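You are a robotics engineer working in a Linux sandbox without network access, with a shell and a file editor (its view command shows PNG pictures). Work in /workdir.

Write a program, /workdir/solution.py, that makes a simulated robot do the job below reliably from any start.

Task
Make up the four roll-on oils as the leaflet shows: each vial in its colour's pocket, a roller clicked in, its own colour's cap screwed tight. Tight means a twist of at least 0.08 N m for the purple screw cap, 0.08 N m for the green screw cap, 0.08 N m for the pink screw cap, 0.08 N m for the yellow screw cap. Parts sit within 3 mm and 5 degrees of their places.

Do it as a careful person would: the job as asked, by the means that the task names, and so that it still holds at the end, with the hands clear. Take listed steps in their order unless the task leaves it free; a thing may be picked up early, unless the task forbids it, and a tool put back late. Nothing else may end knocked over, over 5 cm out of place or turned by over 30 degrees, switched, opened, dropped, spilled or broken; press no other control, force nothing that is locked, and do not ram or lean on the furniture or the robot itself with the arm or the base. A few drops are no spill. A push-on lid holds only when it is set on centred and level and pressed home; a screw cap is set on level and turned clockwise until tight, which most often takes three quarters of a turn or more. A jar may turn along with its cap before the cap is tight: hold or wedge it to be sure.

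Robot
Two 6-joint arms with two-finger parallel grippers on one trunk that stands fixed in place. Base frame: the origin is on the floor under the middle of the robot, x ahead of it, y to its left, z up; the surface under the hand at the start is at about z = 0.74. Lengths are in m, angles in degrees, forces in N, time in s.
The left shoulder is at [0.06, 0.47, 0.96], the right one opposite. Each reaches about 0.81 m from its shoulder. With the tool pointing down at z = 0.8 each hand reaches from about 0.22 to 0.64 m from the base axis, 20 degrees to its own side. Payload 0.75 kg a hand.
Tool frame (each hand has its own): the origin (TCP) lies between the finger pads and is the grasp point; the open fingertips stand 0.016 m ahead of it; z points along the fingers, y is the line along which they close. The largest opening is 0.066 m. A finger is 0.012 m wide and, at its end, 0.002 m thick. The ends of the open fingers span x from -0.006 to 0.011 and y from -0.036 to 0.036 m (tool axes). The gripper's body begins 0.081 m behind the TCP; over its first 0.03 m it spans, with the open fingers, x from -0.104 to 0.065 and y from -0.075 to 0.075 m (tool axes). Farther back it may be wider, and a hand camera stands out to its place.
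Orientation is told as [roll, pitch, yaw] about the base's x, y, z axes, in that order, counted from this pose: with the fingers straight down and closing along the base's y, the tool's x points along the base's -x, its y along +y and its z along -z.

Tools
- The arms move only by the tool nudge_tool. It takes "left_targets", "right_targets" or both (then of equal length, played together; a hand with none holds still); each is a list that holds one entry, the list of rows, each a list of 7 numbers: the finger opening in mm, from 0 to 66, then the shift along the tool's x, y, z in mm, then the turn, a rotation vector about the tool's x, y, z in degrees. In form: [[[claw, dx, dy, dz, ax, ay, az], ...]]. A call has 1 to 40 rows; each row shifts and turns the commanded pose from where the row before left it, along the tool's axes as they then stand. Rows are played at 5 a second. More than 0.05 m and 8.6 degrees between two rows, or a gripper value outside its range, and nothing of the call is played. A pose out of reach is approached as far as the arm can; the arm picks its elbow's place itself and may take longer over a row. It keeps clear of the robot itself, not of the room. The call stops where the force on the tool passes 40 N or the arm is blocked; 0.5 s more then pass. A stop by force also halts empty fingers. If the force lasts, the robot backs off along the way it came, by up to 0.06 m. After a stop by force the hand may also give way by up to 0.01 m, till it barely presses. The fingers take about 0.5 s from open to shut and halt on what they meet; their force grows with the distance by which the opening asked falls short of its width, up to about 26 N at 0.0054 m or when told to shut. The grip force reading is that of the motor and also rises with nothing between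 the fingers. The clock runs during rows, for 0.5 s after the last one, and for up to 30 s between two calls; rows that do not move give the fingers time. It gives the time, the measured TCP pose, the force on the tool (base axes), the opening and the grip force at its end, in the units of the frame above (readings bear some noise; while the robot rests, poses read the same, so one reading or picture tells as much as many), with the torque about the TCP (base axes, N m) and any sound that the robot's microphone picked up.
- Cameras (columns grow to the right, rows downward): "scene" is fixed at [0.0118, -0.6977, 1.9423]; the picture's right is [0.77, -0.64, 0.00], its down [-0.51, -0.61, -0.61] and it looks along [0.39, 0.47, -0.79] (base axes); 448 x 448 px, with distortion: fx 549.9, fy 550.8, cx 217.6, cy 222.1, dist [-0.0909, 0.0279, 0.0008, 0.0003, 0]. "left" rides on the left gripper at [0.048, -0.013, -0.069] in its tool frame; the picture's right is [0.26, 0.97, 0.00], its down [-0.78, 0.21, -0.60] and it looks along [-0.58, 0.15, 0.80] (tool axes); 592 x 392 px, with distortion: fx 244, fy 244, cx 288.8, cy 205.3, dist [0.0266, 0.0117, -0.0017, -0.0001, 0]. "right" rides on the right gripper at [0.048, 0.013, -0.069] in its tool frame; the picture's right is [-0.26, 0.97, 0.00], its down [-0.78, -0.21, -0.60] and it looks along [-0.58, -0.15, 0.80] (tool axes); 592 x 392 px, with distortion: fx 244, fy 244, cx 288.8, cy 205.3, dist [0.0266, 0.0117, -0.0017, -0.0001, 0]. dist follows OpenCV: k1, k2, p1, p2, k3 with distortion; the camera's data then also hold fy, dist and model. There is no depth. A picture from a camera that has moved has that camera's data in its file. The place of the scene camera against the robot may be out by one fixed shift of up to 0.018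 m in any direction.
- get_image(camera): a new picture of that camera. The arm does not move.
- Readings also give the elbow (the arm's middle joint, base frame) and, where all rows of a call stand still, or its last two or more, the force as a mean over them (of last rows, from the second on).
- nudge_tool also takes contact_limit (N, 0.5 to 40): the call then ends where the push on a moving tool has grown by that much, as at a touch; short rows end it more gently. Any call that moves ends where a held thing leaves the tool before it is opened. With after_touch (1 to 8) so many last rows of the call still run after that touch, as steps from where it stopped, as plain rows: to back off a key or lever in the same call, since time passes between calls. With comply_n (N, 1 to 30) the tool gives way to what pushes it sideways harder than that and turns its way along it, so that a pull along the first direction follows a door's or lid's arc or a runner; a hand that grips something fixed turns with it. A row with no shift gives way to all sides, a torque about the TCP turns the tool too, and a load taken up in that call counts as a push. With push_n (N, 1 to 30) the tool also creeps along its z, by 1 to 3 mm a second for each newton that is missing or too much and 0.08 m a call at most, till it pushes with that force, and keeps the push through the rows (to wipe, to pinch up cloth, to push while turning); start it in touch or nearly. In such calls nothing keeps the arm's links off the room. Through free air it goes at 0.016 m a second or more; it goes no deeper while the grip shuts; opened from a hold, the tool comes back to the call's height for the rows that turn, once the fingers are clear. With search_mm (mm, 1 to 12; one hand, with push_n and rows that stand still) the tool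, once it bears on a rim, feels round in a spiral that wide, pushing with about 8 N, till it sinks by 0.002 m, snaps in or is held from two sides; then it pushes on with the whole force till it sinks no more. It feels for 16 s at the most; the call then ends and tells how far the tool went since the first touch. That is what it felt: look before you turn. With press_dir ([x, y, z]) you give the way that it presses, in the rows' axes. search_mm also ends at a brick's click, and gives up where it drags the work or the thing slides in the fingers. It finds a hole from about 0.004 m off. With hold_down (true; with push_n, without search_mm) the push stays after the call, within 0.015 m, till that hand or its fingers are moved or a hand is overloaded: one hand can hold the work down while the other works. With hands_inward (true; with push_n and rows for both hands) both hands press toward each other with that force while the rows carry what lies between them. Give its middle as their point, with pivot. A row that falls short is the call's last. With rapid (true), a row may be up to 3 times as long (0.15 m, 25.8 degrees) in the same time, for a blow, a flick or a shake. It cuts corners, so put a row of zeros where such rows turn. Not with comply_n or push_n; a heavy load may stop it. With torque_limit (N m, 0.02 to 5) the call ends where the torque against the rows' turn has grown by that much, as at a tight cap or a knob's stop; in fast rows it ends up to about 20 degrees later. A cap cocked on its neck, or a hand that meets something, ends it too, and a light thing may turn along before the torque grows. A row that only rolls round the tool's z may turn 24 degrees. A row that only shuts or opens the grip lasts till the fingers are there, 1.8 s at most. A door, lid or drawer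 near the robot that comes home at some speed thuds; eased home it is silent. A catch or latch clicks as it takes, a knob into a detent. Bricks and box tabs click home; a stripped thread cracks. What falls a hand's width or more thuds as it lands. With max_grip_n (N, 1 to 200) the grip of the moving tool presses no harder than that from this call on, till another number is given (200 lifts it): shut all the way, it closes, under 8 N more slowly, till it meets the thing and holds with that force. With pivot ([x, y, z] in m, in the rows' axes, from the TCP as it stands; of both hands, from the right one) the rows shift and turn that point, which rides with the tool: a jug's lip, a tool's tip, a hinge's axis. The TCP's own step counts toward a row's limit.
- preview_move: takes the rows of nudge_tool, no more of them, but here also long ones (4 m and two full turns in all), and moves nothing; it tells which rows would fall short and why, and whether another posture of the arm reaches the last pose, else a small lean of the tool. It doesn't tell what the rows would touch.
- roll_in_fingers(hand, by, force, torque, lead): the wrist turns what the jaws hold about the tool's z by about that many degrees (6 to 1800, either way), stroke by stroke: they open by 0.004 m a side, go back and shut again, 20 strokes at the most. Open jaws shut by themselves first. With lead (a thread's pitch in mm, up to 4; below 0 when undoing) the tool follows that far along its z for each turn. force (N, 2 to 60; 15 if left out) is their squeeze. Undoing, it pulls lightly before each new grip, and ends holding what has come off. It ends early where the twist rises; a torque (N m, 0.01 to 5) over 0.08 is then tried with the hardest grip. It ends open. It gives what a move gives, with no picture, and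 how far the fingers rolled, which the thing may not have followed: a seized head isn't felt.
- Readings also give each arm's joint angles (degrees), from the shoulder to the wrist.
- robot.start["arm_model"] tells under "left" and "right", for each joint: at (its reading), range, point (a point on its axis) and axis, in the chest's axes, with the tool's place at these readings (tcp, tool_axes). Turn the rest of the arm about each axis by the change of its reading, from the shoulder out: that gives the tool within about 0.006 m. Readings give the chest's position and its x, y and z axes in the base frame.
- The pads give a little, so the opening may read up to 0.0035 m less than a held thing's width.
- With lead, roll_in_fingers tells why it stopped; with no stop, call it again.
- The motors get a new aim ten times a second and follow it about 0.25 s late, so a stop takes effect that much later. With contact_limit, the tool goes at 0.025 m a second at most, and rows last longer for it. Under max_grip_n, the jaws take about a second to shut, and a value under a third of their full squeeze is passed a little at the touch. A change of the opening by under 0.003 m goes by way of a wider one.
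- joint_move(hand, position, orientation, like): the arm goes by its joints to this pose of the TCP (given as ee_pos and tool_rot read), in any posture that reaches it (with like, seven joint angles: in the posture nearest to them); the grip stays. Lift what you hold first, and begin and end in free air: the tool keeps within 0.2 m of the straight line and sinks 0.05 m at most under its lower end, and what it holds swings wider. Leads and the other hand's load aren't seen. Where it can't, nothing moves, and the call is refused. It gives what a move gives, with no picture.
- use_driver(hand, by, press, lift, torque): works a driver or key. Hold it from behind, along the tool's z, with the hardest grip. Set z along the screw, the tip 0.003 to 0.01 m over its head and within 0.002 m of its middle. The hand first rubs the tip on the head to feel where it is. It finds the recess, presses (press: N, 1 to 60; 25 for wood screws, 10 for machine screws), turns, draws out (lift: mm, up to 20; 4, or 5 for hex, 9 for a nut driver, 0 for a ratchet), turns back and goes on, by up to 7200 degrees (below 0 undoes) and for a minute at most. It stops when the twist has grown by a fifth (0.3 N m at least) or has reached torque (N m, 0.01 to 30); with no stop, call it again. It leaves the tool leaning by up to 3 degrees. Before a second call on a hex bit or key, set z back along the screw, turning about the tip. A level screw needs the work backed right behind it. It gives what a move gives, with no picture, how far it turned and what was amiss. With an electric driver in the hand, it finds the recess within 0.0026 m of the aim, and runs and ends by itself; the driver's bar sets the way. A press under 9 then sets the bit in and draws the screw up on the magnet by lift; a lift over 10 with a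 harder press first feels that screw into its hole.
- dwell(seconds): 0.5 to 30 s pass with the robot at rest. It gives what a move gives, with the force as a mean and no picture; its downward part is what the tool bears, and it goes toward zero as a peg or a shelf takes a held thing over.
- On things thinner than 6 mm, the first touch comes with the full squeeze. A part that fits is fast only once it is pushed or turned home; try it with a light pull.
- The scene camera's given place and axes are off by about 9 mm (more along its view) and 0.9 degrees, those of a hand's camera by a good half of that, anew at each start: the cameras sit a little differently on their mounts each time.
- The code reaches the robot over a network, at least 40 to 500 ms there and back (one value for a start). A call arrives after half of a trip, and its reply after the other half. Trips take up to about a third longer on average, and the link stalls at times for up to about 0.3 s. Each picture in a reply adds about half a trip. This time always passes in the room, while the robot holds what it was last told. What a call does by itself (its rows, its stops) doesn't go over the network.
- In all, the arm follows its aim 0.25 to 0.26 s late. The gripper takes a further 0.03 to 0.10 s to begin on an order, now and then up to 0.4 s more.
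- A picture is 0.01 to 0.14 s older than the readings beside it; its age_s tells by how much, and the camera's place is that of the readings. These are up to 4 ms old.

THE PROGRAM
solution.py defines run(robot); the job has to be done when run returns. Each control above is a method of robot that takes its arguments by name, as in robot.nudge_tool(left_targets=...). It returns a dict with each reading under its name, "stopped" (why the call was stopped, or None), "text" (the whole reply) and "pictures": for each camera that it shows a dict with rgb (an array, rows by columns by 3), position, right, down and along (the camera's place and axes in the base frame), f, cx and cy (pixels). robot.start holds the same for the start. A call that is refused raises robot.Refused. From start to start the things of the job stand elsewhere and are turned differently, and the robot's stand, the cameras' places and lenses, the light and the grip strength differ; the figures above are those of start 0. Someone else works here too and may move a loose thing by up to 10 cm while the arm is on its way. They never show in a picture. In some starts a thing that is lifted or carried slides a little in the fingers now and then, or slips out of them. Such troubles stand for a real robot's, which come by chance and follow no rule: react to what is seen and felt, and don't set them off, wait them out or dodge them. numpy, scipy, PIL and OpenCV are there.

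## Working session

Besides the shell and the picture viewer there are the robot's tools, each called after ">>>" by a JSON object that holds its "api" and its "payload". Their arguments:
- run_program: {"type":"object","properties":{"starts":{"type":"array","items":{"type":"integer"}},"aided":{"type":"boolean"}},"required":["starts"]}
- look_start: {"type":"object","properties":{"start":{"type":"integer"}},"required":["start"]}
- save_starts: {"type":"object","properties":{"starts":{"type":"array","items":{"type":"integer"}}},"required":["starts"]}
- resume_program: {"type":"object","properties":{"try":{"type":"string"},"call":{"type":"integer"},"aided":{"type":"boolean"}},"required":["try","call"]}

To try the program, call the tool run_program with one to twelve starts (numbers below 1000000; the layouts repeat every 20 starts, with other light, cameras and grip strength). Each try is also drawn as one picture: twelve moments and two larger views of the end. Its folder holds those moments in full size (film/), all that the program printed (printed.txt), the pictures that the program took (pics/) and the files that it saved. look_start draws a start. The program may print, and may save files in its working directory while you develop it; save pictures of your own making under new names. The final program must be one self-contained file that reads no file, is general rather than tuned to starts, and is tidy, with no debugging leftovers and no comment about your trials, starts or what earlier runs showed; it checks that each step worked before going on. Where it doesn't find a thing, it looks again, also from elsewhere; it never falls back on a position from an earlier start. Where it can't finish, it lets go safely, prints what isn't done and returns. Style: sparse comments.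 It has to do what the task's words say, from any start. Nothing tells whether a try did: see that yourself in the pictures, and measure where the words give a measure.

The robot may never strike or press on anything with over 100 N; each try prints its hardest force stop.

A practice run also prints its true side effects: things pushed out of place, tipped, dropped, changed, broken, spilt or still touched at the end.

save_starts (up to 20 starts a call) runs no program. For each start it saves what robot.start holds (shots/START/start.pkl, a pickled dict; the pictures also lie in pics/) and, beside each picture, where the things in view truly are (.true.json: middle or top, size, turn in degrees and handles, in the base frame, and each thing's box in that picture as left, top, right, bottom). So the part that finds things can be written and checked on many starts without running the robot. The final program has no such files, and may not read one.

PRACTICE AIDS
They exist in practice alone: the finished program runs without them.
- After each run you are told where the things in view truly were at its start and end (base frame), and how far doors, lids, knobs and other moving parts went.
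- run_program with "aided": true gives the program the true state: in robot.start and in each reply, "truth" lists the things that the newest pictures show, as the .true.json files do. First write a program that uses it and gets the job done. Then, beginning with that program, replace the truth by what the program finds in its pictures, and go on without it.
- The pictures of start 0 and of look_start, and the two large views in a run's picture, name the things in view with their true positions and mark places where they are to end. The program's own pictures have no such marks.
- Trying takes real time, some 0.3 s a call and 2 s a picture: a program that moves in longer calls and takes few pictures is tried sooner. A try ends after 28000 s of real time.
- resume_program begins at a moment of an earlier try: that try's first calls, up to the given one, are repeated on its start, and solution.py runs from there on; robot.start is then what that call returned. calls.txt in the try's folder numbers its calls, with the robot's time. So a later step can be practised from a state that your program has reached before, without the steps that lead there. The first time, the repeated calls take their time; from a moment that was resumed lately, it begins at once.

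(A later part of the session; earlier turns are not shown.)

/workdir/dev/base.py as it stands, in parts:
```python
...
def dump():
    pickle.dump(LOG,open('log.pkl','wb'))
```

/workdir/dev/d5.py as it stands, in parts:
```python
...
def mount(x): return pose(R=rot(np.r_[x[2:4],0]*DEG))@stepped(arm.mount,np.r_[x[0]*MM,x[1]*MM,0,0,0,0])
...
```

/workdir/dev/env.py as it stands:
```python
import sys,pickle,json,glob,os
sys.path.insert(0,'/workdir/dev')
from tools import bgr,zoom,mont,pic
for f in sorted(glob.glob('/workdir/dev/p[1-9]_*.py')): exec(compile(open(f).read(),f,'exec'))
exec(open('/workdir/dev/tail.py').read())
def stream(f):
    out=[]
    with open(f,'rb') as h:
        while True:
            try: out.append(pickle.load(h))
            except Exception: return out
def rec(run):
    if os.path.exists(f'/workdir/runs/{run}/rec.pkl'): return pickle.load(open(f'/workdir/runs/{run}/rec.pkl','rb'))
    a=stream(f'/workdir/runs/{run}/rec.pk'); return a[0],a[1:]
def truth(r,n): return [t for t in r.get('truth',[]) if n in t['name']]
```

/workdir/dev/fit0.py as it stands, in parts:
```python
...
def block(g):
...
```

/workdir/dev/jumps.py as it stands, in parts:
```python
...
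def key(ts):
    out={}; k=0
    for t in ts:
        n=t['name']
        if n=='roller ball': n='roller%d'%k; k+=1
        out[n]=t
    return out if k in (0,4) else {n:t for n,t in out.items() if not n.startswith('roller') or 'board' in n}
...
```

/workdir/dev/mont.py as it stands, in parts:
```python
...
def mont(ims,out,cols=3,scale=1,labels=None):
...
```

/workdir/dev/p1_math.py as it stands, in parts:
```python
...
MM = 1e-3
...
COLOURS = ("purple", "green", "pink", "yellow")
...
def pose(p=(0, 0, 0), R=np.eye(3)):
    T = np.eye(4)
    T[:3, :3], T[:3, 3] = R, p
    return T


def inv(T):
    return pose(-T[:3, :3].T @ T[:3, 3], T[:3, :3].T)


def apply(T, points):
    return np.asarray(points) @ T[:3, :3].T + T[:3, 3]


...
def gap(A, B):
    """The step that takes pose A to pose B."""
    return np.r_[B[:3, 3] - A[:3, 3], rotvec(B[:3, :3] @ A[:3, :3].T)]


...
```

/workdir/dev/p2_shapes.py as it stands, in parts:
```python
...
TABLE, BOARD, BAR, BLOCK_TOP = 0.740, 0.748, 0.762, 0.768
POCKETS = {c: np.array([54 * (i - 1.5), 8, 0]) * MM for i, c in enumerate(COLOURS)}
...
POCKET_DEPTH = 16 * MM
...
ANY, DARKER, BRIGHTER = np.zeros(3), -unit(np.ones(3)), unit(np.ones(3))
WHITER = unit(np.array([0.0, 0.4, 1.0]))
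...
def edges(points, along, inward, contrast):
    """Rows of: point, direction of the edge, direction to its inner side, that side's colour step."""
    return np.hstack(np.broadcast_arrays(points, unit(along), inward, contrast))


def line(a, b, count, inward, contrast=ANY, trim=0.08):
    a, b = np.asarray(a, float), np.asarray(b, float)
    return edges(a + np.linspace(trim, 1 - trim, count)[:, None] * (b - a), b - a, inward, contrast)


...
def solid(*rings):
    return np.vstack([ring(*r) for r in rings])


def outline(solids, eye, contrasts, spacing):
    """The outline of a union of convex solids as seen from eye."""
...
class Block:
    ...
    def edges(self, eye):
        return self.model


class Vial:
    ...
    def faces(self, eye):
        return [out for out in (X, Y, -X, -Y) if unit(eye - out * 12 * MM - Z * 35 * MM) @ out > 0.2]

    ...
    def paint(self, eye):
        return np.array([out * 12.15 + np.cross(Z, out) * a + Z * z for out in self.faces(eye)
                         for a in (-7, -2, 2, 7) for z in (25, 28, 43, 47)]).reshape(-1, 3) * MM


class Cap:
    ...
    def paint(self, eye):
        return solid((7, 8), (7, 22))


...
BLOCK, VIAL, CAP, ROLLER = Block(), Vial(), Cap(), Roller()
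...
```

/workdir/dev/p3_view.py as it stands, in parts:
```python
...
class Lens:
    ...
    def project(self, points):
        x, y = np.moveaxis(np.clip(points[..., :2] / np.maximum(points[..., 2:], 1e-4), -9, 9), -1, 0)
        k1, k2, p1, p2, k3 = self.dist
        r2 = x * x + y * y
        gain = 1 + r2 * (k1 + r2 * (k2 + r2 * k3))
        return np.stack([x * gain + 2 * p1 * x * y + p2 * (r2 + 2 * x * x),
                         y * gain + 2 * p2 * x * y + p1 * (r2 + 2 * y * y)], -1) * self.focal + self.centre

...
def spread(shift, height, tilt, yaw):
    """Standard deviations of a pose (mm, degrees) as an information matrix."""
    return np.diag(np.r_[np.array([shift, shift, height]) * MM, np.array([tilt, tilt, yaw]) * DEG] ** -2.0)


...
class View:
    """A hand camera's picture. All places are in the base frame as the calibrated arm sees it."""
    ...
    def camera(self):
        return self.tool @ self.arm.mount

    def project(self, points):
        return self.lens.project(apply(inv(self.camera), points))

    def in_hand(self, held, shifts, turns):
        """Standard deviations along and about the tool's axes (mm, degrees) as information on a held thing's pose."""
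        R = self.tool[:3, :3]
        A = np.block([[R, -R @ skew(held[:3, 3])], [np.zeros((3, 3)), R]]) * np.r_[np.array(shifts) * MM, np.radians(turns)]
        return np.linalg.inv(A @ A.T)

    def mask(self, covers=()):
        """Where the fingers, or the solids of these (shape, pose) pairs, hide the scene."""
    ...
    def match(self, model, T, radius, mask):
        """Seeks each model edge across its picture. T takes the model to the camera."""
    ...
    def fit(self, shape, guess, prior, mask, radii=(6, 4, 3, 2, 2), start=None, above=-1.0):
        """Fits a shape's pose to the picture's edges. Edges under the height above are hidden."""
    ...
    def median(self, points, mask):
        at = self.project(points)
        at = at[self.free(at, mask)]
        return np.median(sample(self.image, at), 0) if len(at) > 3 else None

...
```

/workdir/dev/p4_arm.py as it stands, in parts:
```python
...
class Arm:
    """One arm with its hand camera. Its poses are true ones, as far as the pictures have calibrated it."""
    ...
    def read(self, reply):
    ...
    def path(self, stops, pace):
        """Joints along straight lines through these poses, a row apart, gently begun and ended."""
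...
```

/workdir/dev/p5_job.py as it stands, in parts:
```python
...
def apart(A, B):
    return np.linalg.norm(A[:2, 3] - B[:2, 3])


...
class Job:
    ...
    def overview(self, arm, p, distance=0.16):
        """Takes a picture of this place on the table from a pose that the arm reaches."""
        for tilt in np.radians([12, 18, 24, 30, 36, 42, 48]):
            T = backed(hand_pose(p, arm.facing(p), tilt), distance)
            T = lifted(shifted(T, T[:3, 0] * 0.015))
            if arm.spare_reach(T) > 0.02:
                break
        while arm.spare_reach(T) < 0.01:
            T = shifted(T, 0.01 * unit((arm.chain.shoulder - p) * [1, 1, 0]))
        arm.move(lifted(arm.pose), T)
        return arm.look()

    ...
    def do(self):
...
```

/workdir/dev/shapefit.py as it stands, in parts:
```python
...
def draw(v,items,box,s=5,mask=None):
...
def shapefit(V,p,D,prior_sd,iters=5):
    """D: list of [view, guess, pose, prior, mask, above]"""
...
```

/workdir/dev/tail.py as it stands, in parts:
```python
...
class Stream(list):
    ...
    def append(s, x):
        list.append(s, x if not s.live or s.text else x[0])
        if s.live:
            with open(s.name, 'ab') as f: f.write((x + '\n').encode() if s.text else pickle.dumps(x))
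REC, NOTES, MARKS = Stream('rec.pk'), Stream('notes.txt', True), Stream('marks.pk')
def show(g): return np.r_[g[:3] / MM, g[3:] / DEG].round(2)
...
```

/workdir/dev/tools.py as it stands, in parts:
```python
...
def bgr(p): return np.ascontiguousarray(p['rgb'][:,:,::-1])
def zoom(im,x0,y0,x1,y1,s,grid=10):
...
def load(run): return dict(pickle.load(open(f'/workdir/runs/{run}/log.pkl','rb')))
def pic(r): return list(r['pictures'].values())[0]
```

View /workdir/my/a.png

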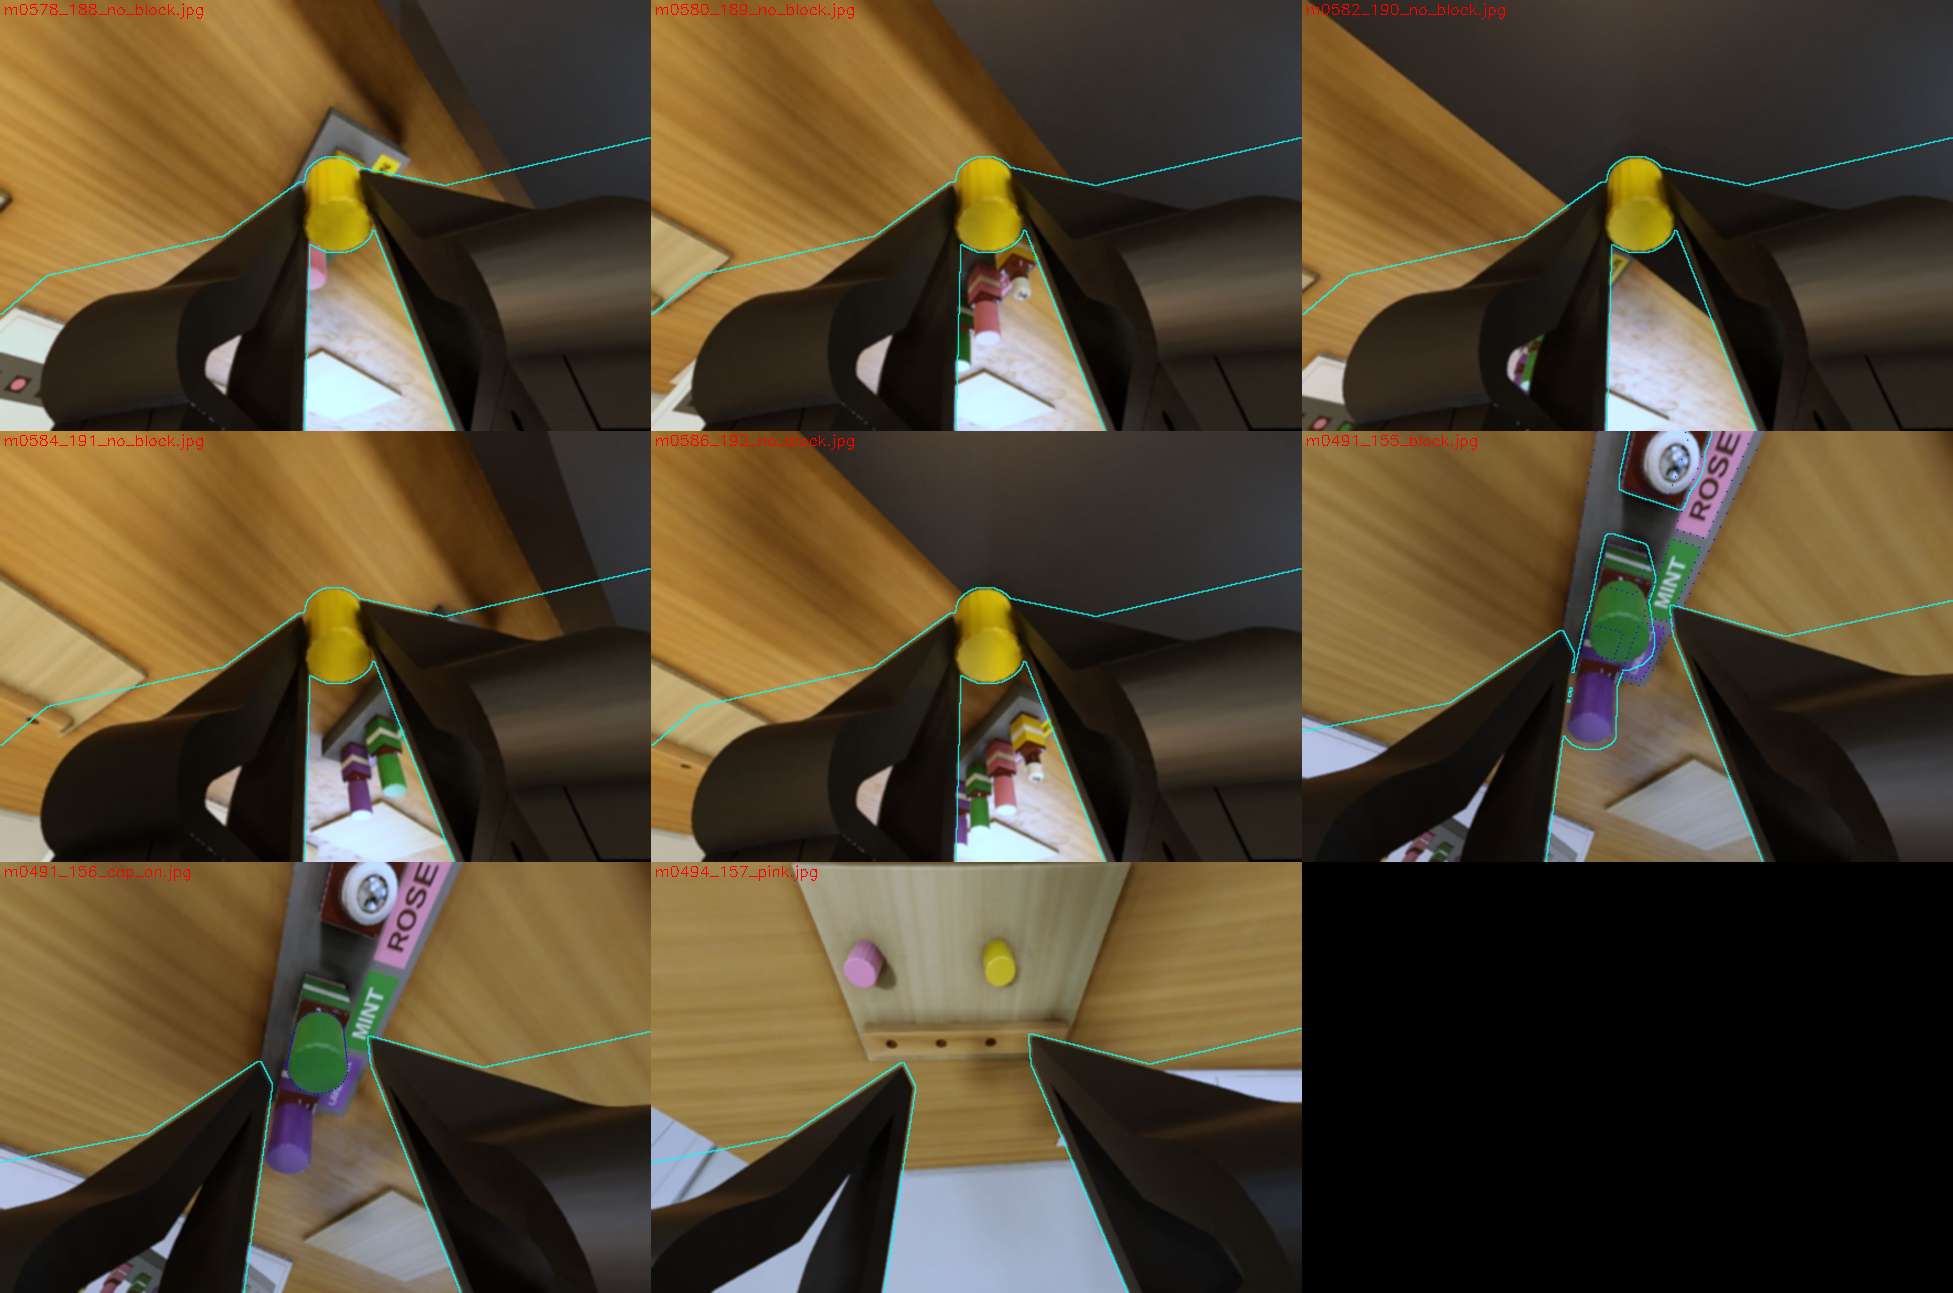

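```bash
cd /workdir/dev && cat replay.py; cat > g1.py <<'E'
from env import *
import sys
class Done(BaseException): pass
class Fake:
    Refused=RuntimeError
    def __init__(s,S,R): s.start=S; s.R=R; s.i=0
    def __getattr__(s,name):
        def call(**kw):
            if s.i>=len(s.R) or s.R[s.i][0]!=name: raise Done()
            s.i+=1; REC.append(name); return s.R[s.i-1][2]
        return call
mark=lambda *a:None
old=View.colour_of
def colour_of(self,shape,T,mask):
    rgb=self.median(apply(T, shape.paint(apply(inv(T), self.camera[:3, 3]))), mask)
    c=old(self,shape,T,mask)
    ts=[t for t in robot.R[robot.i-1][2]['truth'] if ('vial' if shape is VIAL else 'cap') in t['name']]
    if rgb is not None and ts:
        t=min(ts,key=lambda t:np.linalg.norm(np.array(t['centre'])[:2]-T[:2,3]))
        OUT.append((run,robot.i,t['name'],np.linalg.norm(np.array(t['centre'])[:2]-T[:2,3]),rgb/self.arm.white,self.arm.white.copy(),c))
    return c
View.colour_of=colour_of
OUT=[]
for run in sys.argv[2:]:
    S,R=rec(run); robot=Fake(S,R); REC.clear()
    try: Job(robot).do()
    except (Done,Trouble): pass
    print(run,robot.i,len(R))
pickle.dump(OUT,open(sys.argv[1],'wb'))
E
(python3 g1.py /tmp/c1.pkl 030_start41 030_start42 030_start49 2>&1 | grep 030 &  python3 g1.py /tmp/c2.pkl 030_start46 030_start47 2>&1 | grep 030; wait); python3 - <<'E'
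import pickle,numpy as np,cv2,collections
np.set_printoptions(precision=2,suppress=True,linewidth=200)
O=pickle.load(open('/tmp/c1.pkl','rb'))+pickle.load(open('/tmp/c2.pkl','rb'))
G=collections.defaultdict(list)
for run,i,n,d,rgb,w,c in O:
    if d<0.03: G[(n[:6],run[-2:])].append((rgb,w))
hsv=lambda r:cv2.cvtColor(np.float32([[r/255]]),cv2.COLOR_RGB2HSV)[0,0]
for k in sorted(G):
    a=np.array([hsv(r) for r,w in G[k]]); b=np.array([hsv(r*w) for r,w in G[k]])
    print(k,len(a),'raw h',a[:,0].min().round(),a[:,0].max().round(),'s',np.array([a[:,1].min(),a[:,1].max()]),'| wb h',b[:,0].min().round(),b[:,0].max().round(),'s',np.array([b[:,1].min(),b[:,1].max()]),G[k][-1][1])
E
```

```text
exec(open('/workdir/dev/env.py').read())
class End(BaseException): pass
class Fake:
    class Refused(Exception): pass
    def __init__(s,run,upto=None,hook=None): s.start,s.R=rec(run); s.k=0; s.upto=upto or len(s.R); s.hook=hook
    def __getattr__(s,name):
        def call(**kw):
            if s.k>=s.upto: raise End()
            n,k,r=s.R[s.k]
            if n!=name: print('diverged at',s.k,n,name); raise End()
            s.k+=1; return r
        return call
def commands(run,side):
    """tracked commanded pose after each call"""
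    st,R=rec(run); T=None; out=[]
    for n,kw,r in R:
        if n=='joint_move' and kw['hand']==side: T=pose(kw['position'],Rotation.from_euler('xyz',kw['orientation'],degrees=True).as_matrix()@DOWN)
        for row in kw.get(side+'_targets',[[]])[0]: T=T@pose(np.array(row[1:4])*MM,rot(np.array(row[4:])*DEG))
        out.append(T)
    return out
def rd(r,side): return pose(r[side+'_ee_pos'],Rotation.from_euler('xyz',r[side+'_tool_rot'],degrees=True).as_matrix()@DOWN)
030_start41 185 185
030_start42 679 679
030_start49 586 586
030_start46 735 735
030_start47 677 677
('green ', '42') 8 raw h 107.0 119.0 s [0.51 0.67] | wb h 110.0 124.0 s [0.46 0.65] [0.96 0.96 1.08]
('green ', '46') 4 raw h 92.0 97.0 s [0.74 0.78] | wb h 106.0 112.0 s [0.63 0.7 ] [0.8  0.99 1.38]
('green ', '47') 4 raw h 107.0 114.0 s [0.63 0.68] | wb h 115.0 125.0 s [0.57 0.62] [0.89 0.97 1.16]
('green ', '49') 4 raw h 101.0 104.0 s [0.68 0.72] | wb h 116.0 122.0 s [0.56 0.61] [0.81 0.96 1.35]
('lavend', '42') 3 raw h 282.0 295.0 s [0.41 0.48] | wb h 277.0 290.0 s [0.45 0.52] [0.99 0.97 1.05]
('lavend', '46') 3 raw h 271.0 305.0 s [0.32 0.43] | wb h 254.0 280.0 s [0.41 0.5 ] [0.92 0.97 1.14]
('lavend', '47') 3 raw h 299.0 304.0 s [0.33 0.45] | wb h 279.0 287.0 s [0.4  0.49] [0.95 0.98 1.09]
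('lavend', '49') 3 raw h 298.0 321.0 s [0.24 0.39] | wb h 262.0 267.0 s [0.33 0.51] [0.87 0.97 1.21]
('lemon ', '41') 3 raw h 44.0 48.0 s [0.81 0.96] | wb h 44.0 48.0 s [0.79 0.95] [0.95 0.97 1.09]
('lemon ', '42') 3 raw h 44.0 48.0 s [0.78 0.96] | wb h 42.0 47.0 s [0.77 0.95] [1.   0.98 1.02]
('lemon ', '46') 3 raw h 46.0 53.0 s [0.8  0.95] | wb h 48.0 56.0 s [0.76 0.94] [0.93 0.97 1.12]
('lemon ', '47') 3 raw h 45.0 47.0 s [0.76 0.93] | wb h 46.0 49.0 s [0.72 0.93] [0.95 0.98 1.07]
('lemon ', '49') 3 raw h 46.0 47.0 s [0.77 0.9 ] | wb h 51.0 52.0 s [0.7  0.86] [0.89 0.97 1.18]
('mint o', '41') 3 raw h 102.0 108.0 s [0.65 0.73] | wb h 105.0 111.0 s [0.61 0.7 ] [0.95 0.97 1.08]
('mint o', '42') 3 raw h 104.0 111.0 s [0.63 0.72] | wb h 104.0 111.0 s [0.61 0.7 ] [1.   0.97 1.03]
('mint o', '46') 3 raw h 103.0 109.0 s [0.62 0.68] | wb h 110.0 115.0 s [0.57 0.63] [0.93 0.98 1.12]
('mint o', '47') 3 raw h 106.0 110.0 s [0.61 0.68] | wb h 110.0 113.0 s [0.58 0.65] [0.96 0.98 1.07]
('mint o', '49') 3 raw h 105.0 110.0 s [0.54 0.61] | wb h 122.0 124.0 s [0.46 0.55] [0.88 0.97 1.19]
('pink s', '42') 4 raw h 354.0 355.0 s [0.37 0.42] | wb h 340.0 343.0 s [0.37 0.41] [0.96 0.96 1.09]
('pink s', '46') 4 raw h 9.0 10.0 s [0.54 0.59] | wb h 341.0 347.0 s [0.33 0.39] [0.81 0.98 1.37]
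('pink s', '47') 4 raw h 353.0 354.0 s [0.38 0.42] | wb h 330.0 334.0 s [0.35 0.39] [0.91 0.97 1.15]
('pink s', '49') 13 raw h 3.0 6.0 s [0.44 0.46] | wb h 305.0 312.0 s [0.27 0.32] [0.79 0.96 1.38]
('purple', '42') 4 raw h 284.0 286.0 s [0.42 0.47] | wb h 275.0 277.0 s [0.48 0.52] [0.97 0.97 1.07]
('purple', '46') 4 raw h 337.0 338.0 s [0.48 0.51] | wb h 287.0 291.0 s [0.43 0.45] [0.84 1.   1.3 ]
('purple', '47') 4 raw h 286.0 289.0 s [0.43 0.46] | wb h 269.0 272.0 s [0.5  0.53] [0.92 0.98 1.12]
('purple', '49') 4 raw h 319.0 320.0 s [0.41 0.44] | wb h 267.0 270.0 s [0.49 0.51] [0.82 0.97 1.3 ]
('rose o', '42') 3 raw h 2.0 360.0 s [0.46 0.48] | wb h 354.0 356.0 s [0.45 0.48] [0.98 0.97 1.05]
('rose o', '46') 3 raw h 2.0 5.0 s [0.46 0.47] | wb h 349.0 351.0 s [0.39 0.42] [0.92 0.97 1.13]
('rose o', '47') 3 raw h 1.0 359.0 s [0.44 0.45] | wb h 348.0 350.0 s [0.41 0.43] [0.93 0.97 1.1 ]
('rose o', '49') 3 raw h 0.0 359.0 s [0.36 0.39] | wb h 323.0 325.0 s [0.29 0.31] [0.87 0.97 1.21]
('yellow', '42') 4 raw h 47.0 49.0 s [0.85 0.92] | wb h 48.0 49.0 s [0.83 0.91] [0.95 0.96 1.1 ]
('yellow', '46') 22 raw h 41.0 43.0 s [0.93 0.96] | wb h 49.0 52.0 s [0.88 0.94] [0.84 1.   1.31]
('yellow', '47') 4 raw h 48.0 49.0 s [0.9  0.91] | wb h 52.0 54.0 s [0.86 0.88] [0.89 0.97 1.16]
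```

```bash
cd /workdir/dev && sed -i 's|rgb/self.arm.white,self.arm.white.copy(),c))|rgb/self.arm.white,self.arm.white.copy(),c,ref/self.arm.white))|; s|^    c=old(self,shape,T,mask)|    c=old(self,shape,T,mask); ref=self.median(apply(T,ring(24,0)),self.mask([(shape,T)])); ref=np.ones(3) if ref is None else ref|' g1.py && (python3 g1.py /tmp/c1.pkl 030_start41 030_start42 030_start49 2>&1 | grep 030 &  python3 g1.py /tmp/c2.pkl 030_start46 030_start47 2>&1 | grep 030; wait) >/dev/null; python3 - <<'E'
import pickle,numpy as np,cv2,collections
np.set_printoptions(precision=2,suppress=True,linewidth=200)
O=pickle.load(open('/tmp/c1.pkl','rb'))+pickle.load(open('/tmp/c2.pkl','rb'))
G=collections.defaultdict(list)
for run,i,n,d,rgb,w,c,ref in O:
    if d<0.03 and n[:3] in ('pin','pur','lav','ros'): G[(n[:6],run[-2:])].append(np.r_[rgb,ref,rgb/ref])
for k in sorted(G):
    a=np.array(G[k]); print(k,len(a),np.median(a,0)[:6].round(),a[:,6:].min(0),a[:,6:].max(0))
E
```

```text
('lavend', '42') 3 [ 78.  43.  81. 158. 146. 110.] [0.47 0.28 0.7 ] [0.6  0.44 1.02]
('lavend', '46') 3 [ 98.  61. 103. 163. 138.  86.] [0.6 0.4 1.1] [0.65 0.59 1.33]
('lavend', '47') 3 [110.  61. 107. 251. 223. 168.] [0.43 0.26 0.61] [0.58 0.44 0.86]
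('lavend', '49') 3 [133.  82. 133. 192. 156.  96.] [0.52 0.48 0.95] [0.73 0.56 1.51]
('pink s', '42') 4 [222. 137. 145. 173. 146.  96.] [1.2  0.86 1.36] [1.29 0.96 1.54]
('pink s', '46') 4 [245. 127. 105. 202. 141.  68.] [1.19 0.87 1.48] [1.25 0.95 1.62]
('pink s', '47') 4 [195. 117. 126. 159. 132.  86.] [1.2  0.85 1.42] [1.29 0.96 1.59]
('pink s', '49') 13 [222. 131. 122. 184. 143.  80.] [1.02 0.72 1.23] [1.24 0.95 1.57]
('purple', '42') 4 [122.  78. 137. 165. 141.  94.] [0.68 0.49 1.34] [0.79 0.61 1.56]
('purple', '46') 4 [149.  76. 103. 208. 146.  70.] [0.68 0.49 1.39] [0.78 0.58 1.69]
('purple', '47') 4 [106.  66. 118. 147. 123.  80.] [0.68 0.49 1.38] [0.76 0.57 1.56]
('purple', '49') 4 [137.  79. 118. 181. 141.  80.] [0.72 0.53 1.43] [0.79 0.59 1.56]
('rose o', '42') 3 [145.  81.  78. 157. 146. 115.] [0.9  0.5  0.64] [0.92 0.55 0.68]
('rose o', '46') 3 [194. 109. 104. 169. 147.  97.] [1.12 0.71 1.02] [1.19 0.81 1.13]
('rose o', '47') 3 [196. 108. 108. 234. 205. 151.] [0.82 0.51 0.69] [0.84 0.55 0.73]
('rose o', '49') 3 [247. 155. 157. 210. 174. 114.] [1.14 0.85 1.31] [1.18 0.9  1.38]
```

```bash
cd /workdir && for r in 42 46 47 49; do echo == $r; grep -E ' (over 0.005|in \[|seated|press|on \[|touch|held \[)' runs/030_start$r/notes.txt | sed -E 's/roller b/r/g; s/ +/ /g' | cut -c1-135 | awk '/seated/{print substr($0,1,70);next} /touch/{next} /held \[/{next} {print}' | head -$([ $r = 42 ] && echo 34 || echo 12); done; grep -h ' press ' runs/030*/notes.txt | awk '{print $3}' | sort | uniq -c
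```

```text
== 42
 59 over 0.005 [-0.27 0.37 -2.68 -0.06 0.41 0.04] lemon oi[272, -132, 806]/-143/1
 62 in [ 0.26 -0.26 0.26 -0.14 -0.08 0.01] [-0.8 2.1 -0.3] lemon oi[273, -133, 788]/-143/0
 67 seated yellow 81 99 [ 1.22 -1.49 -1.09 0.12 -0.03 0.41]
 90 over 0.005 [ 0.16 1.37 -3.4 0.19 0.11 0.02] mint oil[357, -65, 806]/-142/0
 93 in [ 0.41 -0.44 -0.33 -0. -0.17 0.14] [1.1 0.1 0. ] mint oil[358, -67, 788]/-142/0
 98 seated green 85 92 [ 1.63 -1.07 -1.44 0.49 -0.41 0.61]
 116 over 0.005 [-0.4 -0.36 -1.5 -0.29 -0.32 -0.1 ] lavender[400, -34, 808]/-142/0
 118 in [ 0.34 -0.06 0.24 0.03 -0.12 -0.13] [ 0.4 -0.6 -1.3] lavender[402, -35, 788]/-142/0
 123 seated purple 83 92 [ 1.8 -0.84 -1.49 0.49 -0.39 -0.14]
 141 over 0.005 [-0.19 0.79 1.24 -0.73 -1.29 0.71] rose oil[316, -100, 808]/-143/0
 144 in [ 0.32 -0.26 2.1 0. -0.09 -0.07] [-2.5 5.2 3.5] rose oil[317, -101, 788]/-144/1
 149 seated pink 73 93 [ 0.91 -1.35 -1.01 -0. -0.29 -0.02]
 174 in [ 0.63 0.42 2.7 0.29 -0.06 -0.2 ] [1.7 1. 1.7] lavender[402, -35, 788]/-142/0 r[402, -34, 828]/-65/1
 175 press 8 [-0.18 -0.08 1.1 0.22 0.01 -0.2 ] [0.12 1.15 7.95] lavender[402, -35, 788]/-142/0 r[402, -35, 827]/-66/0
 203 in [-0.02 0.25 1.77 -0.01 -0.02 -0.07] [ 1.1 -0.3 0.6] mint oil[359, -68, 788]/-142/1 r[359, -68, 827]/-59/1
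 231 in [ 0.16 0.05 3.47 0.05 -0.06 -0.14] [-1. -1.2 0. ] rose oil[316, -101, 788]/-143/0 r[316, -101, 828]/-47/1
 232 press 8 [-0.23 -0.25 3.37 -0.03 -0.01 -0.24] [-0.64 -0.69 2.44] rose oil[316, -101, 788]/-143/0 r[316, -101, 827]/-47/0
 233 press 14 [-0.54 -0.75 2.28 -0.11 0.06 -0.24] [1.24 2.06 8.24] rose oil[316, -101, 788]/-143/1 r[315, -101, 827]/-47/1
 257 in [-0.35 0.59 2.13 0.15 0.01 0.22] [0. 1.2 0. ] lemon oi[273, -133, 788]/-143/0 r[272, -133, 828]/-43/1
 258 press 8 [-0.75 0.29 2.03 0.06 0.07 0.31] [-0.32 -0.86 2.18] lemon oi[273, -134, 788]/-143/0 r[272, -133, 828]/-43/1
 259 press 14 [-0.86 0.09 1.03 -0.02 0.13 0.31] [0.94 0.82 7.46] lemon oi[272, -134, 788]/-143/1 r[272, -134, 827]/-43/1
 283 on [-0.38 0.81 -2.34 0.32 -0.27 -0.02] [-0.6 -1. 1. ] lavender[402, -34, 788]/-142/0 r[402, -34, 827]/-66/0 purple s[402, -34, 834
 399 on [ 0.31 -0.04 -5.49 -0.12 0.07 -0.02] [-1.1 -1.6 1.7] mint oil[360, -68, 788]/-143/1 r[360, -68, 827]/-60/1 green sc[360, -68, 8
 506 on [ 0.09 0.59 -3.88 0.39 -0.29 -0.14] [-0.5 0.2 2.7] rose oil[316, -101, 788]/-143/0 r[316, -101, 827]/-47/0 pink scr[316, -101, 
 603 on [ 1.16 1.66 -3.58 0.46 -0.21 -0.09] [0.2 1.7 3.2] lemon oi[272, -133, 788]/-143/1 r[272, -134, 827]/-43/1 yellow s[272, -134, 8
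== 46
 62 over 0.005 [ 0.28 0.37 0.34 -0.27 0.23 -0.48] lemon oi[256, -88, 809]/-162/0
 63 in [-0.41 -0.71 0.82 -0.09 -0.16 -0.23] [-0.7 1. -0.5] lemon oi[256, -89, 789]/-162/0
 68 seated yellow 80 94 [ 1.14 -1.43 -1.08 0.11 -0.23 0.58]
 88 over 0.005 [ 0.58 -0.08 -0.28 -0.17 0.35 -0.4 ] mint oil[359, -55, 809]/-163/0
 89 in [-0.33 -0.86 1.56 0.09 -0. -0.26] [-0.8 0.1 -0.9] mint oil[359, -56, 790]/-163/0
 94 seated green 79 95 [ 1.37 -1.63 -1.22 0.22 -0.39 0.32]
 115 over 0.005 [-0.57 -0.98 -0.89 -0.14 -0.2 -0.29] lavender[409, -39, 808]/-163/0
 117 in [-0.3 -0.23 -0.17 -0.13 -0.01 0.28] [ 0.2 -1.4 -2.1] lavender[410, -39, 788]/-162/0
 122 seated purple 81 94 [ 1.65 -1.52 -1.54 0.32 -0.44 0. ]
 139 over 0.005 [ 0.12 -0.44 -0.14 -0.17 0.42 -0.18] rose oil[307, -72, 809]/-162/1
 140 in [ 0.08 -0.17 1.98 -0.14 -0.08 0.11] [ 0. 0.1 -2.5] rose oil[308, -72, 790]/-162/0
 145 seated pink 75 92 [ 0.77 -0.97 -1.2 0.11 -0.33 0.28]
== 47
 77 over 0.005 [-0.1 0.14 -3.32 0.59 0.08 0.01] lemon oi[266, -122, 807]/-151/0
 82 in [ 0.97 -1. 3.24 -0.35 -0.14 0. ] [ 1.1 -1.6 -1.3] lemon oi[267, -124, 792]/-151/1
 87 seated yellow 78 93 [ 2.61 -1.93 -1.66 0.26 -1.44 0.7 ]
 108 over 0.005 [ 0.52 0.17 -1.44 0.13 0.16 0.25] mint oil[361, -70, 809]/-150/0
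 111 in [ 0.98 -1.16 0. -0.19 0.08 0.07] [ 2.1 -2.3 -1. ] mint oil[362, -72, 789]/-151/1
 116 seated green 86 94 [ 1.71 -1.52 -1.22 0.31 -0.96 0.47]
 136 over 0.005 [ 0.17 -0.26 -1.56 0.17 -0.12 0.55] lavender[408, -44, 808]/-150/0
 138 in [ 0.5 -0.44 2.82 -0.09 -0.36 -0. ] [-0.3 1.4 -1.6] lavender[409, -45, 792]/-151/1
 143 seated purple 85 92 [ 2.17 -1.51 -1.46 0.32 -0.92 -0.13]
 161 over 0.005 [ 0.85 0.85 -0.5 0.14 -0.21 0.58] rose oil[314, -94, 811]/-151/1
 166 in [ 1.41 -1.18 3.2 -0.55 -0.2 0.22] [-0.4 0.8 -3.5] rose oil[314, -97, 793]/-151/2
 171 seated pink 83 94 [ 1.56 -1.69 -0.81 0.05 -0.6 -0.22]
== 49
 62 over 0.005 [ 0.8 -2.45 1.22 -0.15 -0.14 0.1 ] lemon oi[258, -111, 811]/-158/1
 66 in [ 2.05 -0.47 0.68 -0.16 -0.08 0.1 ] [ 2.4 -5.1 -0.3] lemon oi[259, -110, 790]/-158/1
 71 seated yellow 88 90 [ 2.49 -1.46 -2.33 0.86 -0.79 -0.12]
 88 over 0.005 [-1.29 0.72 -1.4 0.18 0.13 -0.71] mint oil[355, -65, 808]/-158/1
 93 in [ 2.06 -0.02 3.92 -0.49 -0.13 0.06] [-1. 0.3 -2. ] mint oil[358, -67, 793]/-158/1
 98 seated green 89 92 [ 1.95 -1.78 -2.21 0.51 -0.73 0.27]
 118 over 0.005 [ 0.6 0.22 0.65 0.09 -0.48 0.18] lavender[407, -44, 810]/-157/0
 119 in [ 1.75 -0.2 2.06 -0.17 -0.26 0.25] [ 0.8 0.4 -0.9] lavender[407, -45, 791]/-157/1
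 124 seated purple 87 89 [ 2.16 -1.51 -2.27 0.52 -0.61 0.7 ]
 143 over 0.005 [ 0.73 -0.68 -1.19 0.11 -0.01 -0.12] rose oil[308, -88, 808]/-158/1
 147 in [ 1.87 -0.53 0.58 -0.11 -0.14 0.22] [ 2.1 -4.6 -1.2] rose oil[308, -88, 789]/-158/1
 152 seated pink 79 79 [ 1.53 -1.79 -2.1 0.41 -0.53 -0.69]
      7 14
     15 8
```

```bash
cd /workdir && python3 - <<'E'
import sys; sys.path.insert(0,'dev')
from env import *
import re
ims=[];lab=[]
for run in ('030_start42','030_start49','030_start46'):
    S,R=rec(run); k=0
    for i,(n,kw,r) in enumerate(R,1):
        if n=='get_image' and kw['camera']=='right' and 0.011<R[i-2][2].get('right_opening',0)<0.016:
            k+=1
            if k in (1,2,4,8,15): ims.append(zoom(bgr(pic(r)),240,130,360,260,3,0)); lab.append(run[-2:]+' %d'%i)
mont(ims,'my/a.png',5,1,lab)
E
```

```text
(no output)
```

View /workdir/my/a.png

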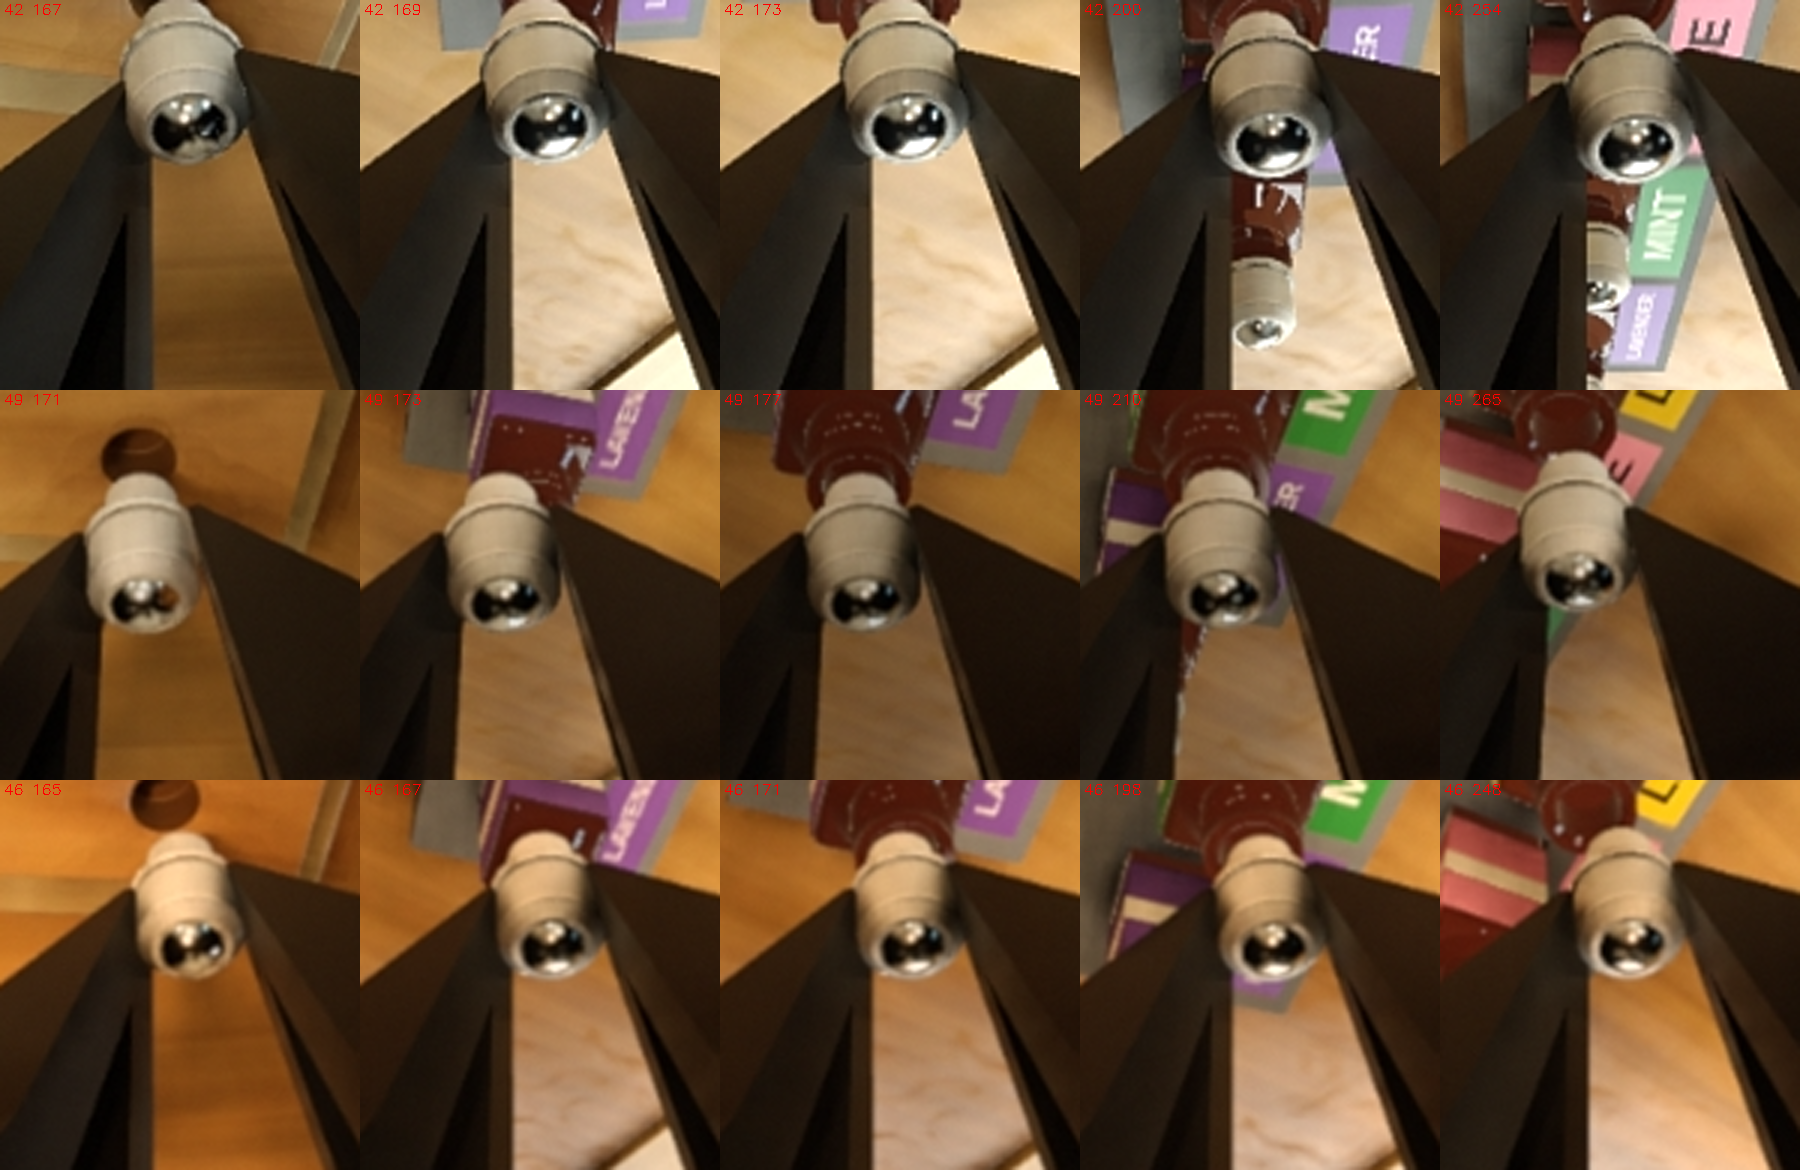

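```bash
cd /workdir/dev && cat > g2.py <<'E'
from env import *
import sys
exec(open('g1.py').read().split('mark=lambda')[0].split('import sys')[1])
V=[]
def mark(view,title,items,mask):
    if title in('seated','held','block','neck','cap on','white') or title.startswith('vial'):
        a=view.arm
        V.append(dict(run=run,i=robot.i,title=title,side=a.side,joints=view.joints,opening=view.opening,offsets=a.offsets.copy(),doubt=a.doubt.copy(),mount=a.mount.copy(),white=a.white.copy(),items=[(type(s).__name__,T.copy()) for s,T in items],block=None if job.block is None else job.block.copy(),vials=set(job.vials),rollers=set(job.rollers),capped=set(job.capped),caps=set(job.caps)))
for run in sys.argv[2:]:
    S,R=rec(run); robot=Fake(S,R); REC.clear(); job=Job(robot)
    try: job.do()
    except (Done,Trouble): pass
pickle.dump(V,open(sys.argv[1],'wb'))
E
(python3 g2.py /workdir/my/v1.pkl 030_start41 030_start42 030_start49 >/dev/null &  python3 g2.py /workdir/my/v2.pkl 030_start46 030_start47 >/dev/null; wait)
cat > views.py <<'E'
from env import *
from shapefit import draw
import functools
V=pickle.load(open('/workdir/my/v1.pkl','rb'))+pickle.load(open('/workdir/my/v2.pkl','rb'))
@functools.lru_cache(1)
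def R_(run): return rec(run)
class Dummy: pass
def view(d):
    S,R=R_(d['run']); r=Dummy(); r.start=S; a=Arm(r,d['side']); a.offsets,a.mount,a.white,a.doubt=d['offsets'],d['mount'],d['white'],d['doubt']; a.calibrated_at=d['joints']
    return View(a,pic(R[d['i']-1][2]),d['joints'],d['opening'])
E
cat > g3.py <<'E'
from views import *
import collections
for run in sorted({d['run'] for d in V}):
    res=collections.defaultdict(list)
    for d in V:
        if d['title']=='seated' and d['run']==run:
            v=view(d); T=d['items'][0][1]
            seat=min((d['block']@pose(p-Z*POCKET_DEPTH) for p in POCKETS.values()),key=lambda s:apart(s,T))
            T=v.fit(VIAL,seat,spread(0.3,0.1,0.2,1),v.mask(),(3,2,2),above=BLOCK_TOP+MM).pose
            m=VIAL.edges(apply(inv(T),v.camera[:3,3])); m=m[m[:,2]>0.017]
            off,sl,found,seen=v.match(m,inv(v.camera)@T,3,v.mask())
            for e,o,f in zip(m,off,found):
                z=e[2]*1000; vert=abs(e[5])>0.7
                k=('side label' if z<52 else 'side neck' if z>58.5 else 'shoulder') if vert or 52<z<58.5 else 'z%.0f'%z
                if f: res[k].append(o)
            res['gap'].append(show(gap(seat,T)))
    if res: print(run,np.mean(res.pop('gap'),0),{k:(len(x),round(float(np.median(x)),2)) for k,x in sorted(res.items()) if len(x)>8})
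E
python3 g3.py
```

```text
(no output)
```

```bash
cd /workdir/dev && python3 - <<'E'
from views import *
import collections
print(collections.Counter((d['run'],d['title']) for d in V).most_common(5), len(V))
E
python3 g2.py /tmp/x.pkl 030_start41 2>&1 | tail -3; head -12 g1.py | cut -c1-150
```

```text
[] 0
the green vial is not to be seen
the green vial is not to be seen
the green vial is not to be seen
from env import *
import sys
class Done(BaseException): pass
class Fake:
    Refused=RuntimeError
    def __init__(s,S,R): s.start=S; s.R=R; s.i=0
    def __getattr__(s,name):
        def call(**kw):
            if s.i>=len(s.R) or s.R[s.i][0]!=name: raise Done()
            s.i+=1; REC.append(name); return s.R[s.i-1][2]
        return call
mark=lambda *a:None
```

```bash
cd /workdir/dev && sed -i 's/^for run in sys.argv\[2:\]:/import env; env.mark=mark\nfor run in sys.argv[2:]:/' g2.py && (python3 g2.py /workdir/my/v1.pkl 030_start41 030_start42 030_start49 >/dev/null &  python3 g2.py /workdir/my/v2.pkl 030_start46 030_start47 >/dev/null; wait); python3 g3.py
```

```text
030_start41 [ 0.48 -0.36  0.01 -0.01  0.01 -0.34] {'shoulder': (15, 0.28), 'side label': (34, -0.31), 'z52': (10, 0.15), 'z72': (12, 0.76)}
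030_start42 [ 0.52 -0.57  0.01  0.15 -0.03  0.3 ] {'shoulder': (60, 0.61), 'side label': (136, -0.31), 'side neck': (25, -0.06), 'z18': (34, 0.38), 'z32': (32, 0.3), 'z39': (32, -0.26), 'z52': (49, 0.16), 'z72': (51, 0.87)}
030_start46 [ 0.45 -0.62  0.02  0.12  0.   -0.53] {'shoulder': (60, 0.31), 'side label': (136, -0.43), 'side neck': (26, 0.12), 'z18': (32, 0.32), 'z32': (32, 0.24), 'z39': (32, -0.36), 'z52': (40, 0.08), 'z72': (48, 0.96)}
030_start47 [ 0.46 -0.65  0.03  0.21 -0.02 -0.05] {'shoulder': (60, 0.88), 'side label': (122, -0.1), 'side neck': (28, 0.01), 'z18': (34, 1.04), 'z32': (32, 0.54), 'z39': (32, -0.25), 'z52': (36, 0.07), 'z72': (50, 0.79)}
030_start49 [ 0.4  -0.5   0.01  0.11 -0.03  0.21] {'shoulder': (60, 0.61), 'side label': (129, -0.06), 'side neck': (25, -0.0), 'z18': (34, 0.68), 'z32': (32, 0.19), 'z39': (32, -0.38), 'z52': (48, 0.13), 'z72': (51, 0.9)}
```

```bash
cd /workdir/dev && cat > g4.py <<'E'
from views import *
from shapefit import shapefit
class PV(Vial):
    def __init__(s,p,sp=2):
        s.sp=sp; s.lab,s.z1,s.z2,s.z3,s.z4,top,shr,nz,nr,tz,tr=p
        s.solids=[solid((2,0,12),(2,top,12)),solid((0.3,s.z1,s.lab),(0.3,s.z4,s.lab)),solid((shr,top),(nr,nz)),solid((nr,nz),(nr,tz-1),(tr,tz))]
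    def edges(s,eye):
        rows=[outline(s.solids,eye,(DARKER,ANY,DARKER,DARKER),s.sp*MM)]
        for out in s.faces(eye):
            half=np.cross(Z,out)*11*MM
            for z,up,c in ((s.z1,1,BRIGHTER),(s.z2,1,WHITER),(s.z3,-1,WHITER),(s.z4,-1,BRIGHTER)):
                m=(out*s.lab+Z*z)*MM; rows.append(line(m-half,m+half,int(16/s.sp),Z*up,c))
        return np.vstack(rows)
D=[]; k=0
for d in V:
    if d['title'] in('seated','neck'):
        k+=1
        if d['title']=='neck' and (d['rollers']==set(COLOURS) or k%3): continue
        v=view(d); T=d['items'][0][1]
        seat=min((d['block']@pose(p-Z*POCKET_DEPTH) for p in POCKETS.values()),key=lambda s:apart(s,T))
        if d['title']=='seated':
            D.append([v,seat,seat,spread(0.2,0.1,0.2,1),v.mask(),BLOCK_TOP+MM])
print(len(D))
p=np.array([12.15,17.7,31.7,39.1,51.6,54,11.5,58.4,7.6,72,7.3])
p=shapefit(PV,p,D,np.ones(len(p))*.7,4)
for name,sh in (('old',VIAL),('new',PV(p))):
    g=np.array([show(gap(d[1],d[0].fit(sh,d[1],spread(3,5,2,3),d[4],above=d[5]).pose)) for d in D]); print(name,g.mean(0),g.std(0))
    # in-hand at last hover
H=[d for d in V if d['title']=='held' and d['side']=='left' and d['run']!='030_start41']
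for run in sorted({d['run'] for d in H}):
    out=[]
    for d in H:
        if d['run']==run:
            v=view(d); T=d['items'][0][1]
            if T[2,3]<0.76: continue
            h=inv(v.tool)@T; pr=v.in_hand(h,(4,1,4),(2,10,2))
            a,b=(v.fit(sh,T,pr,v.mask(),(3,2,2)) for sh in (VIAL,PV(p)))
            out.append(np.r_[a.share,b.share,show(gap(inv(v.tool)@a.pose,inv(v.tool)@b.pose))])
    print(run,np.mean(out,0),np.min(out,0)[:2])
E
python3 g4.py
```

```text
17
[12.14 18.3  32.3  39.7  52.2  54.25 11.5  58.4   7.54 72.3   7.24]
[12.15 18.9  32.9  40.21 52.39 54.31 11.5  58.4   7.51 72.28  7.26]
[12.17 19.29 33.03 40.32 52.45 54.23 11.5  58.4   7.5  72.18  7.33]
[12.17 19.37 33.06 40.34 52.46 54.08 11.5  58.4   7.49 72.1   7.38]
old [ 1.63 -1.45 -1.47  0.29 -0.55  0.18] [0.51 0.29 0.49 0.26 0.32 0.38]
new [ 0.46 -0.   -0.26  0.31 -0.3   0.27] [0.28 0.27 0.33 0.22 0.29 0.51]
030_start42 [ 0.73  0.66 -0.11  0.16 -0.19 -0.68 -1.47 -0.53] [0.61 0.55]
030_start46 [ 0.75  0.74 -0.11  0.04 -0.41 -0.09 -1.45  0.3 ] [0.62 0.65]
030_start47 [ 0.73  0.65 -0.1   0.03 -0.24 -0.57 -1.64 -0.36] [0.53 0.48]
030_start49 [ 0.78  0.72 -0.08 -0.13 -0.61 -0.66 -1.72 -0.72] [0.7  0.66]
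```

```bash
cd /workdir/dev && cat > g5.py <<'E'
from views import *
ims=[]
for run,k in (('030_start42',2),('030_start47',7),('030_start49',7)):
    d=[d for d in V if d['title']=='held' and d['side']=='left' and d['run']==run][k]
    v=view(d); T=d['items'][0][1]; c=v.project(apply(T,Z*.04))
    box=(c[0]-62,c[1]-115,c[0]+62,c[1]+125); o=draw(v,[],box,5,v.mask())
    m=VIAL.edges(apply(inv(T),v.camera[:3,3])); off,sl,found,seen=v.match(m,inv(v.camera)@T,2,v.mask())
    for q,f,s,of in zip(v.project(apply(T,m[:,:3])),found,seen,off):
        if s: cv2.circle(o,tuple(((q-[max(int(box[0]),0),max(int(box[1]),0)]+.5)*5-.5).round().astype(int).tolist()),2,(255,0,0) if f and abs(of)<.8 else (0,0,255) if not f else (0,255,255),-1)
    ims.append(o)
mont(ims,'/workdir/my/a.png',3,1,['']*3)
E
python3 g5.py
```

```text
(no output)
```

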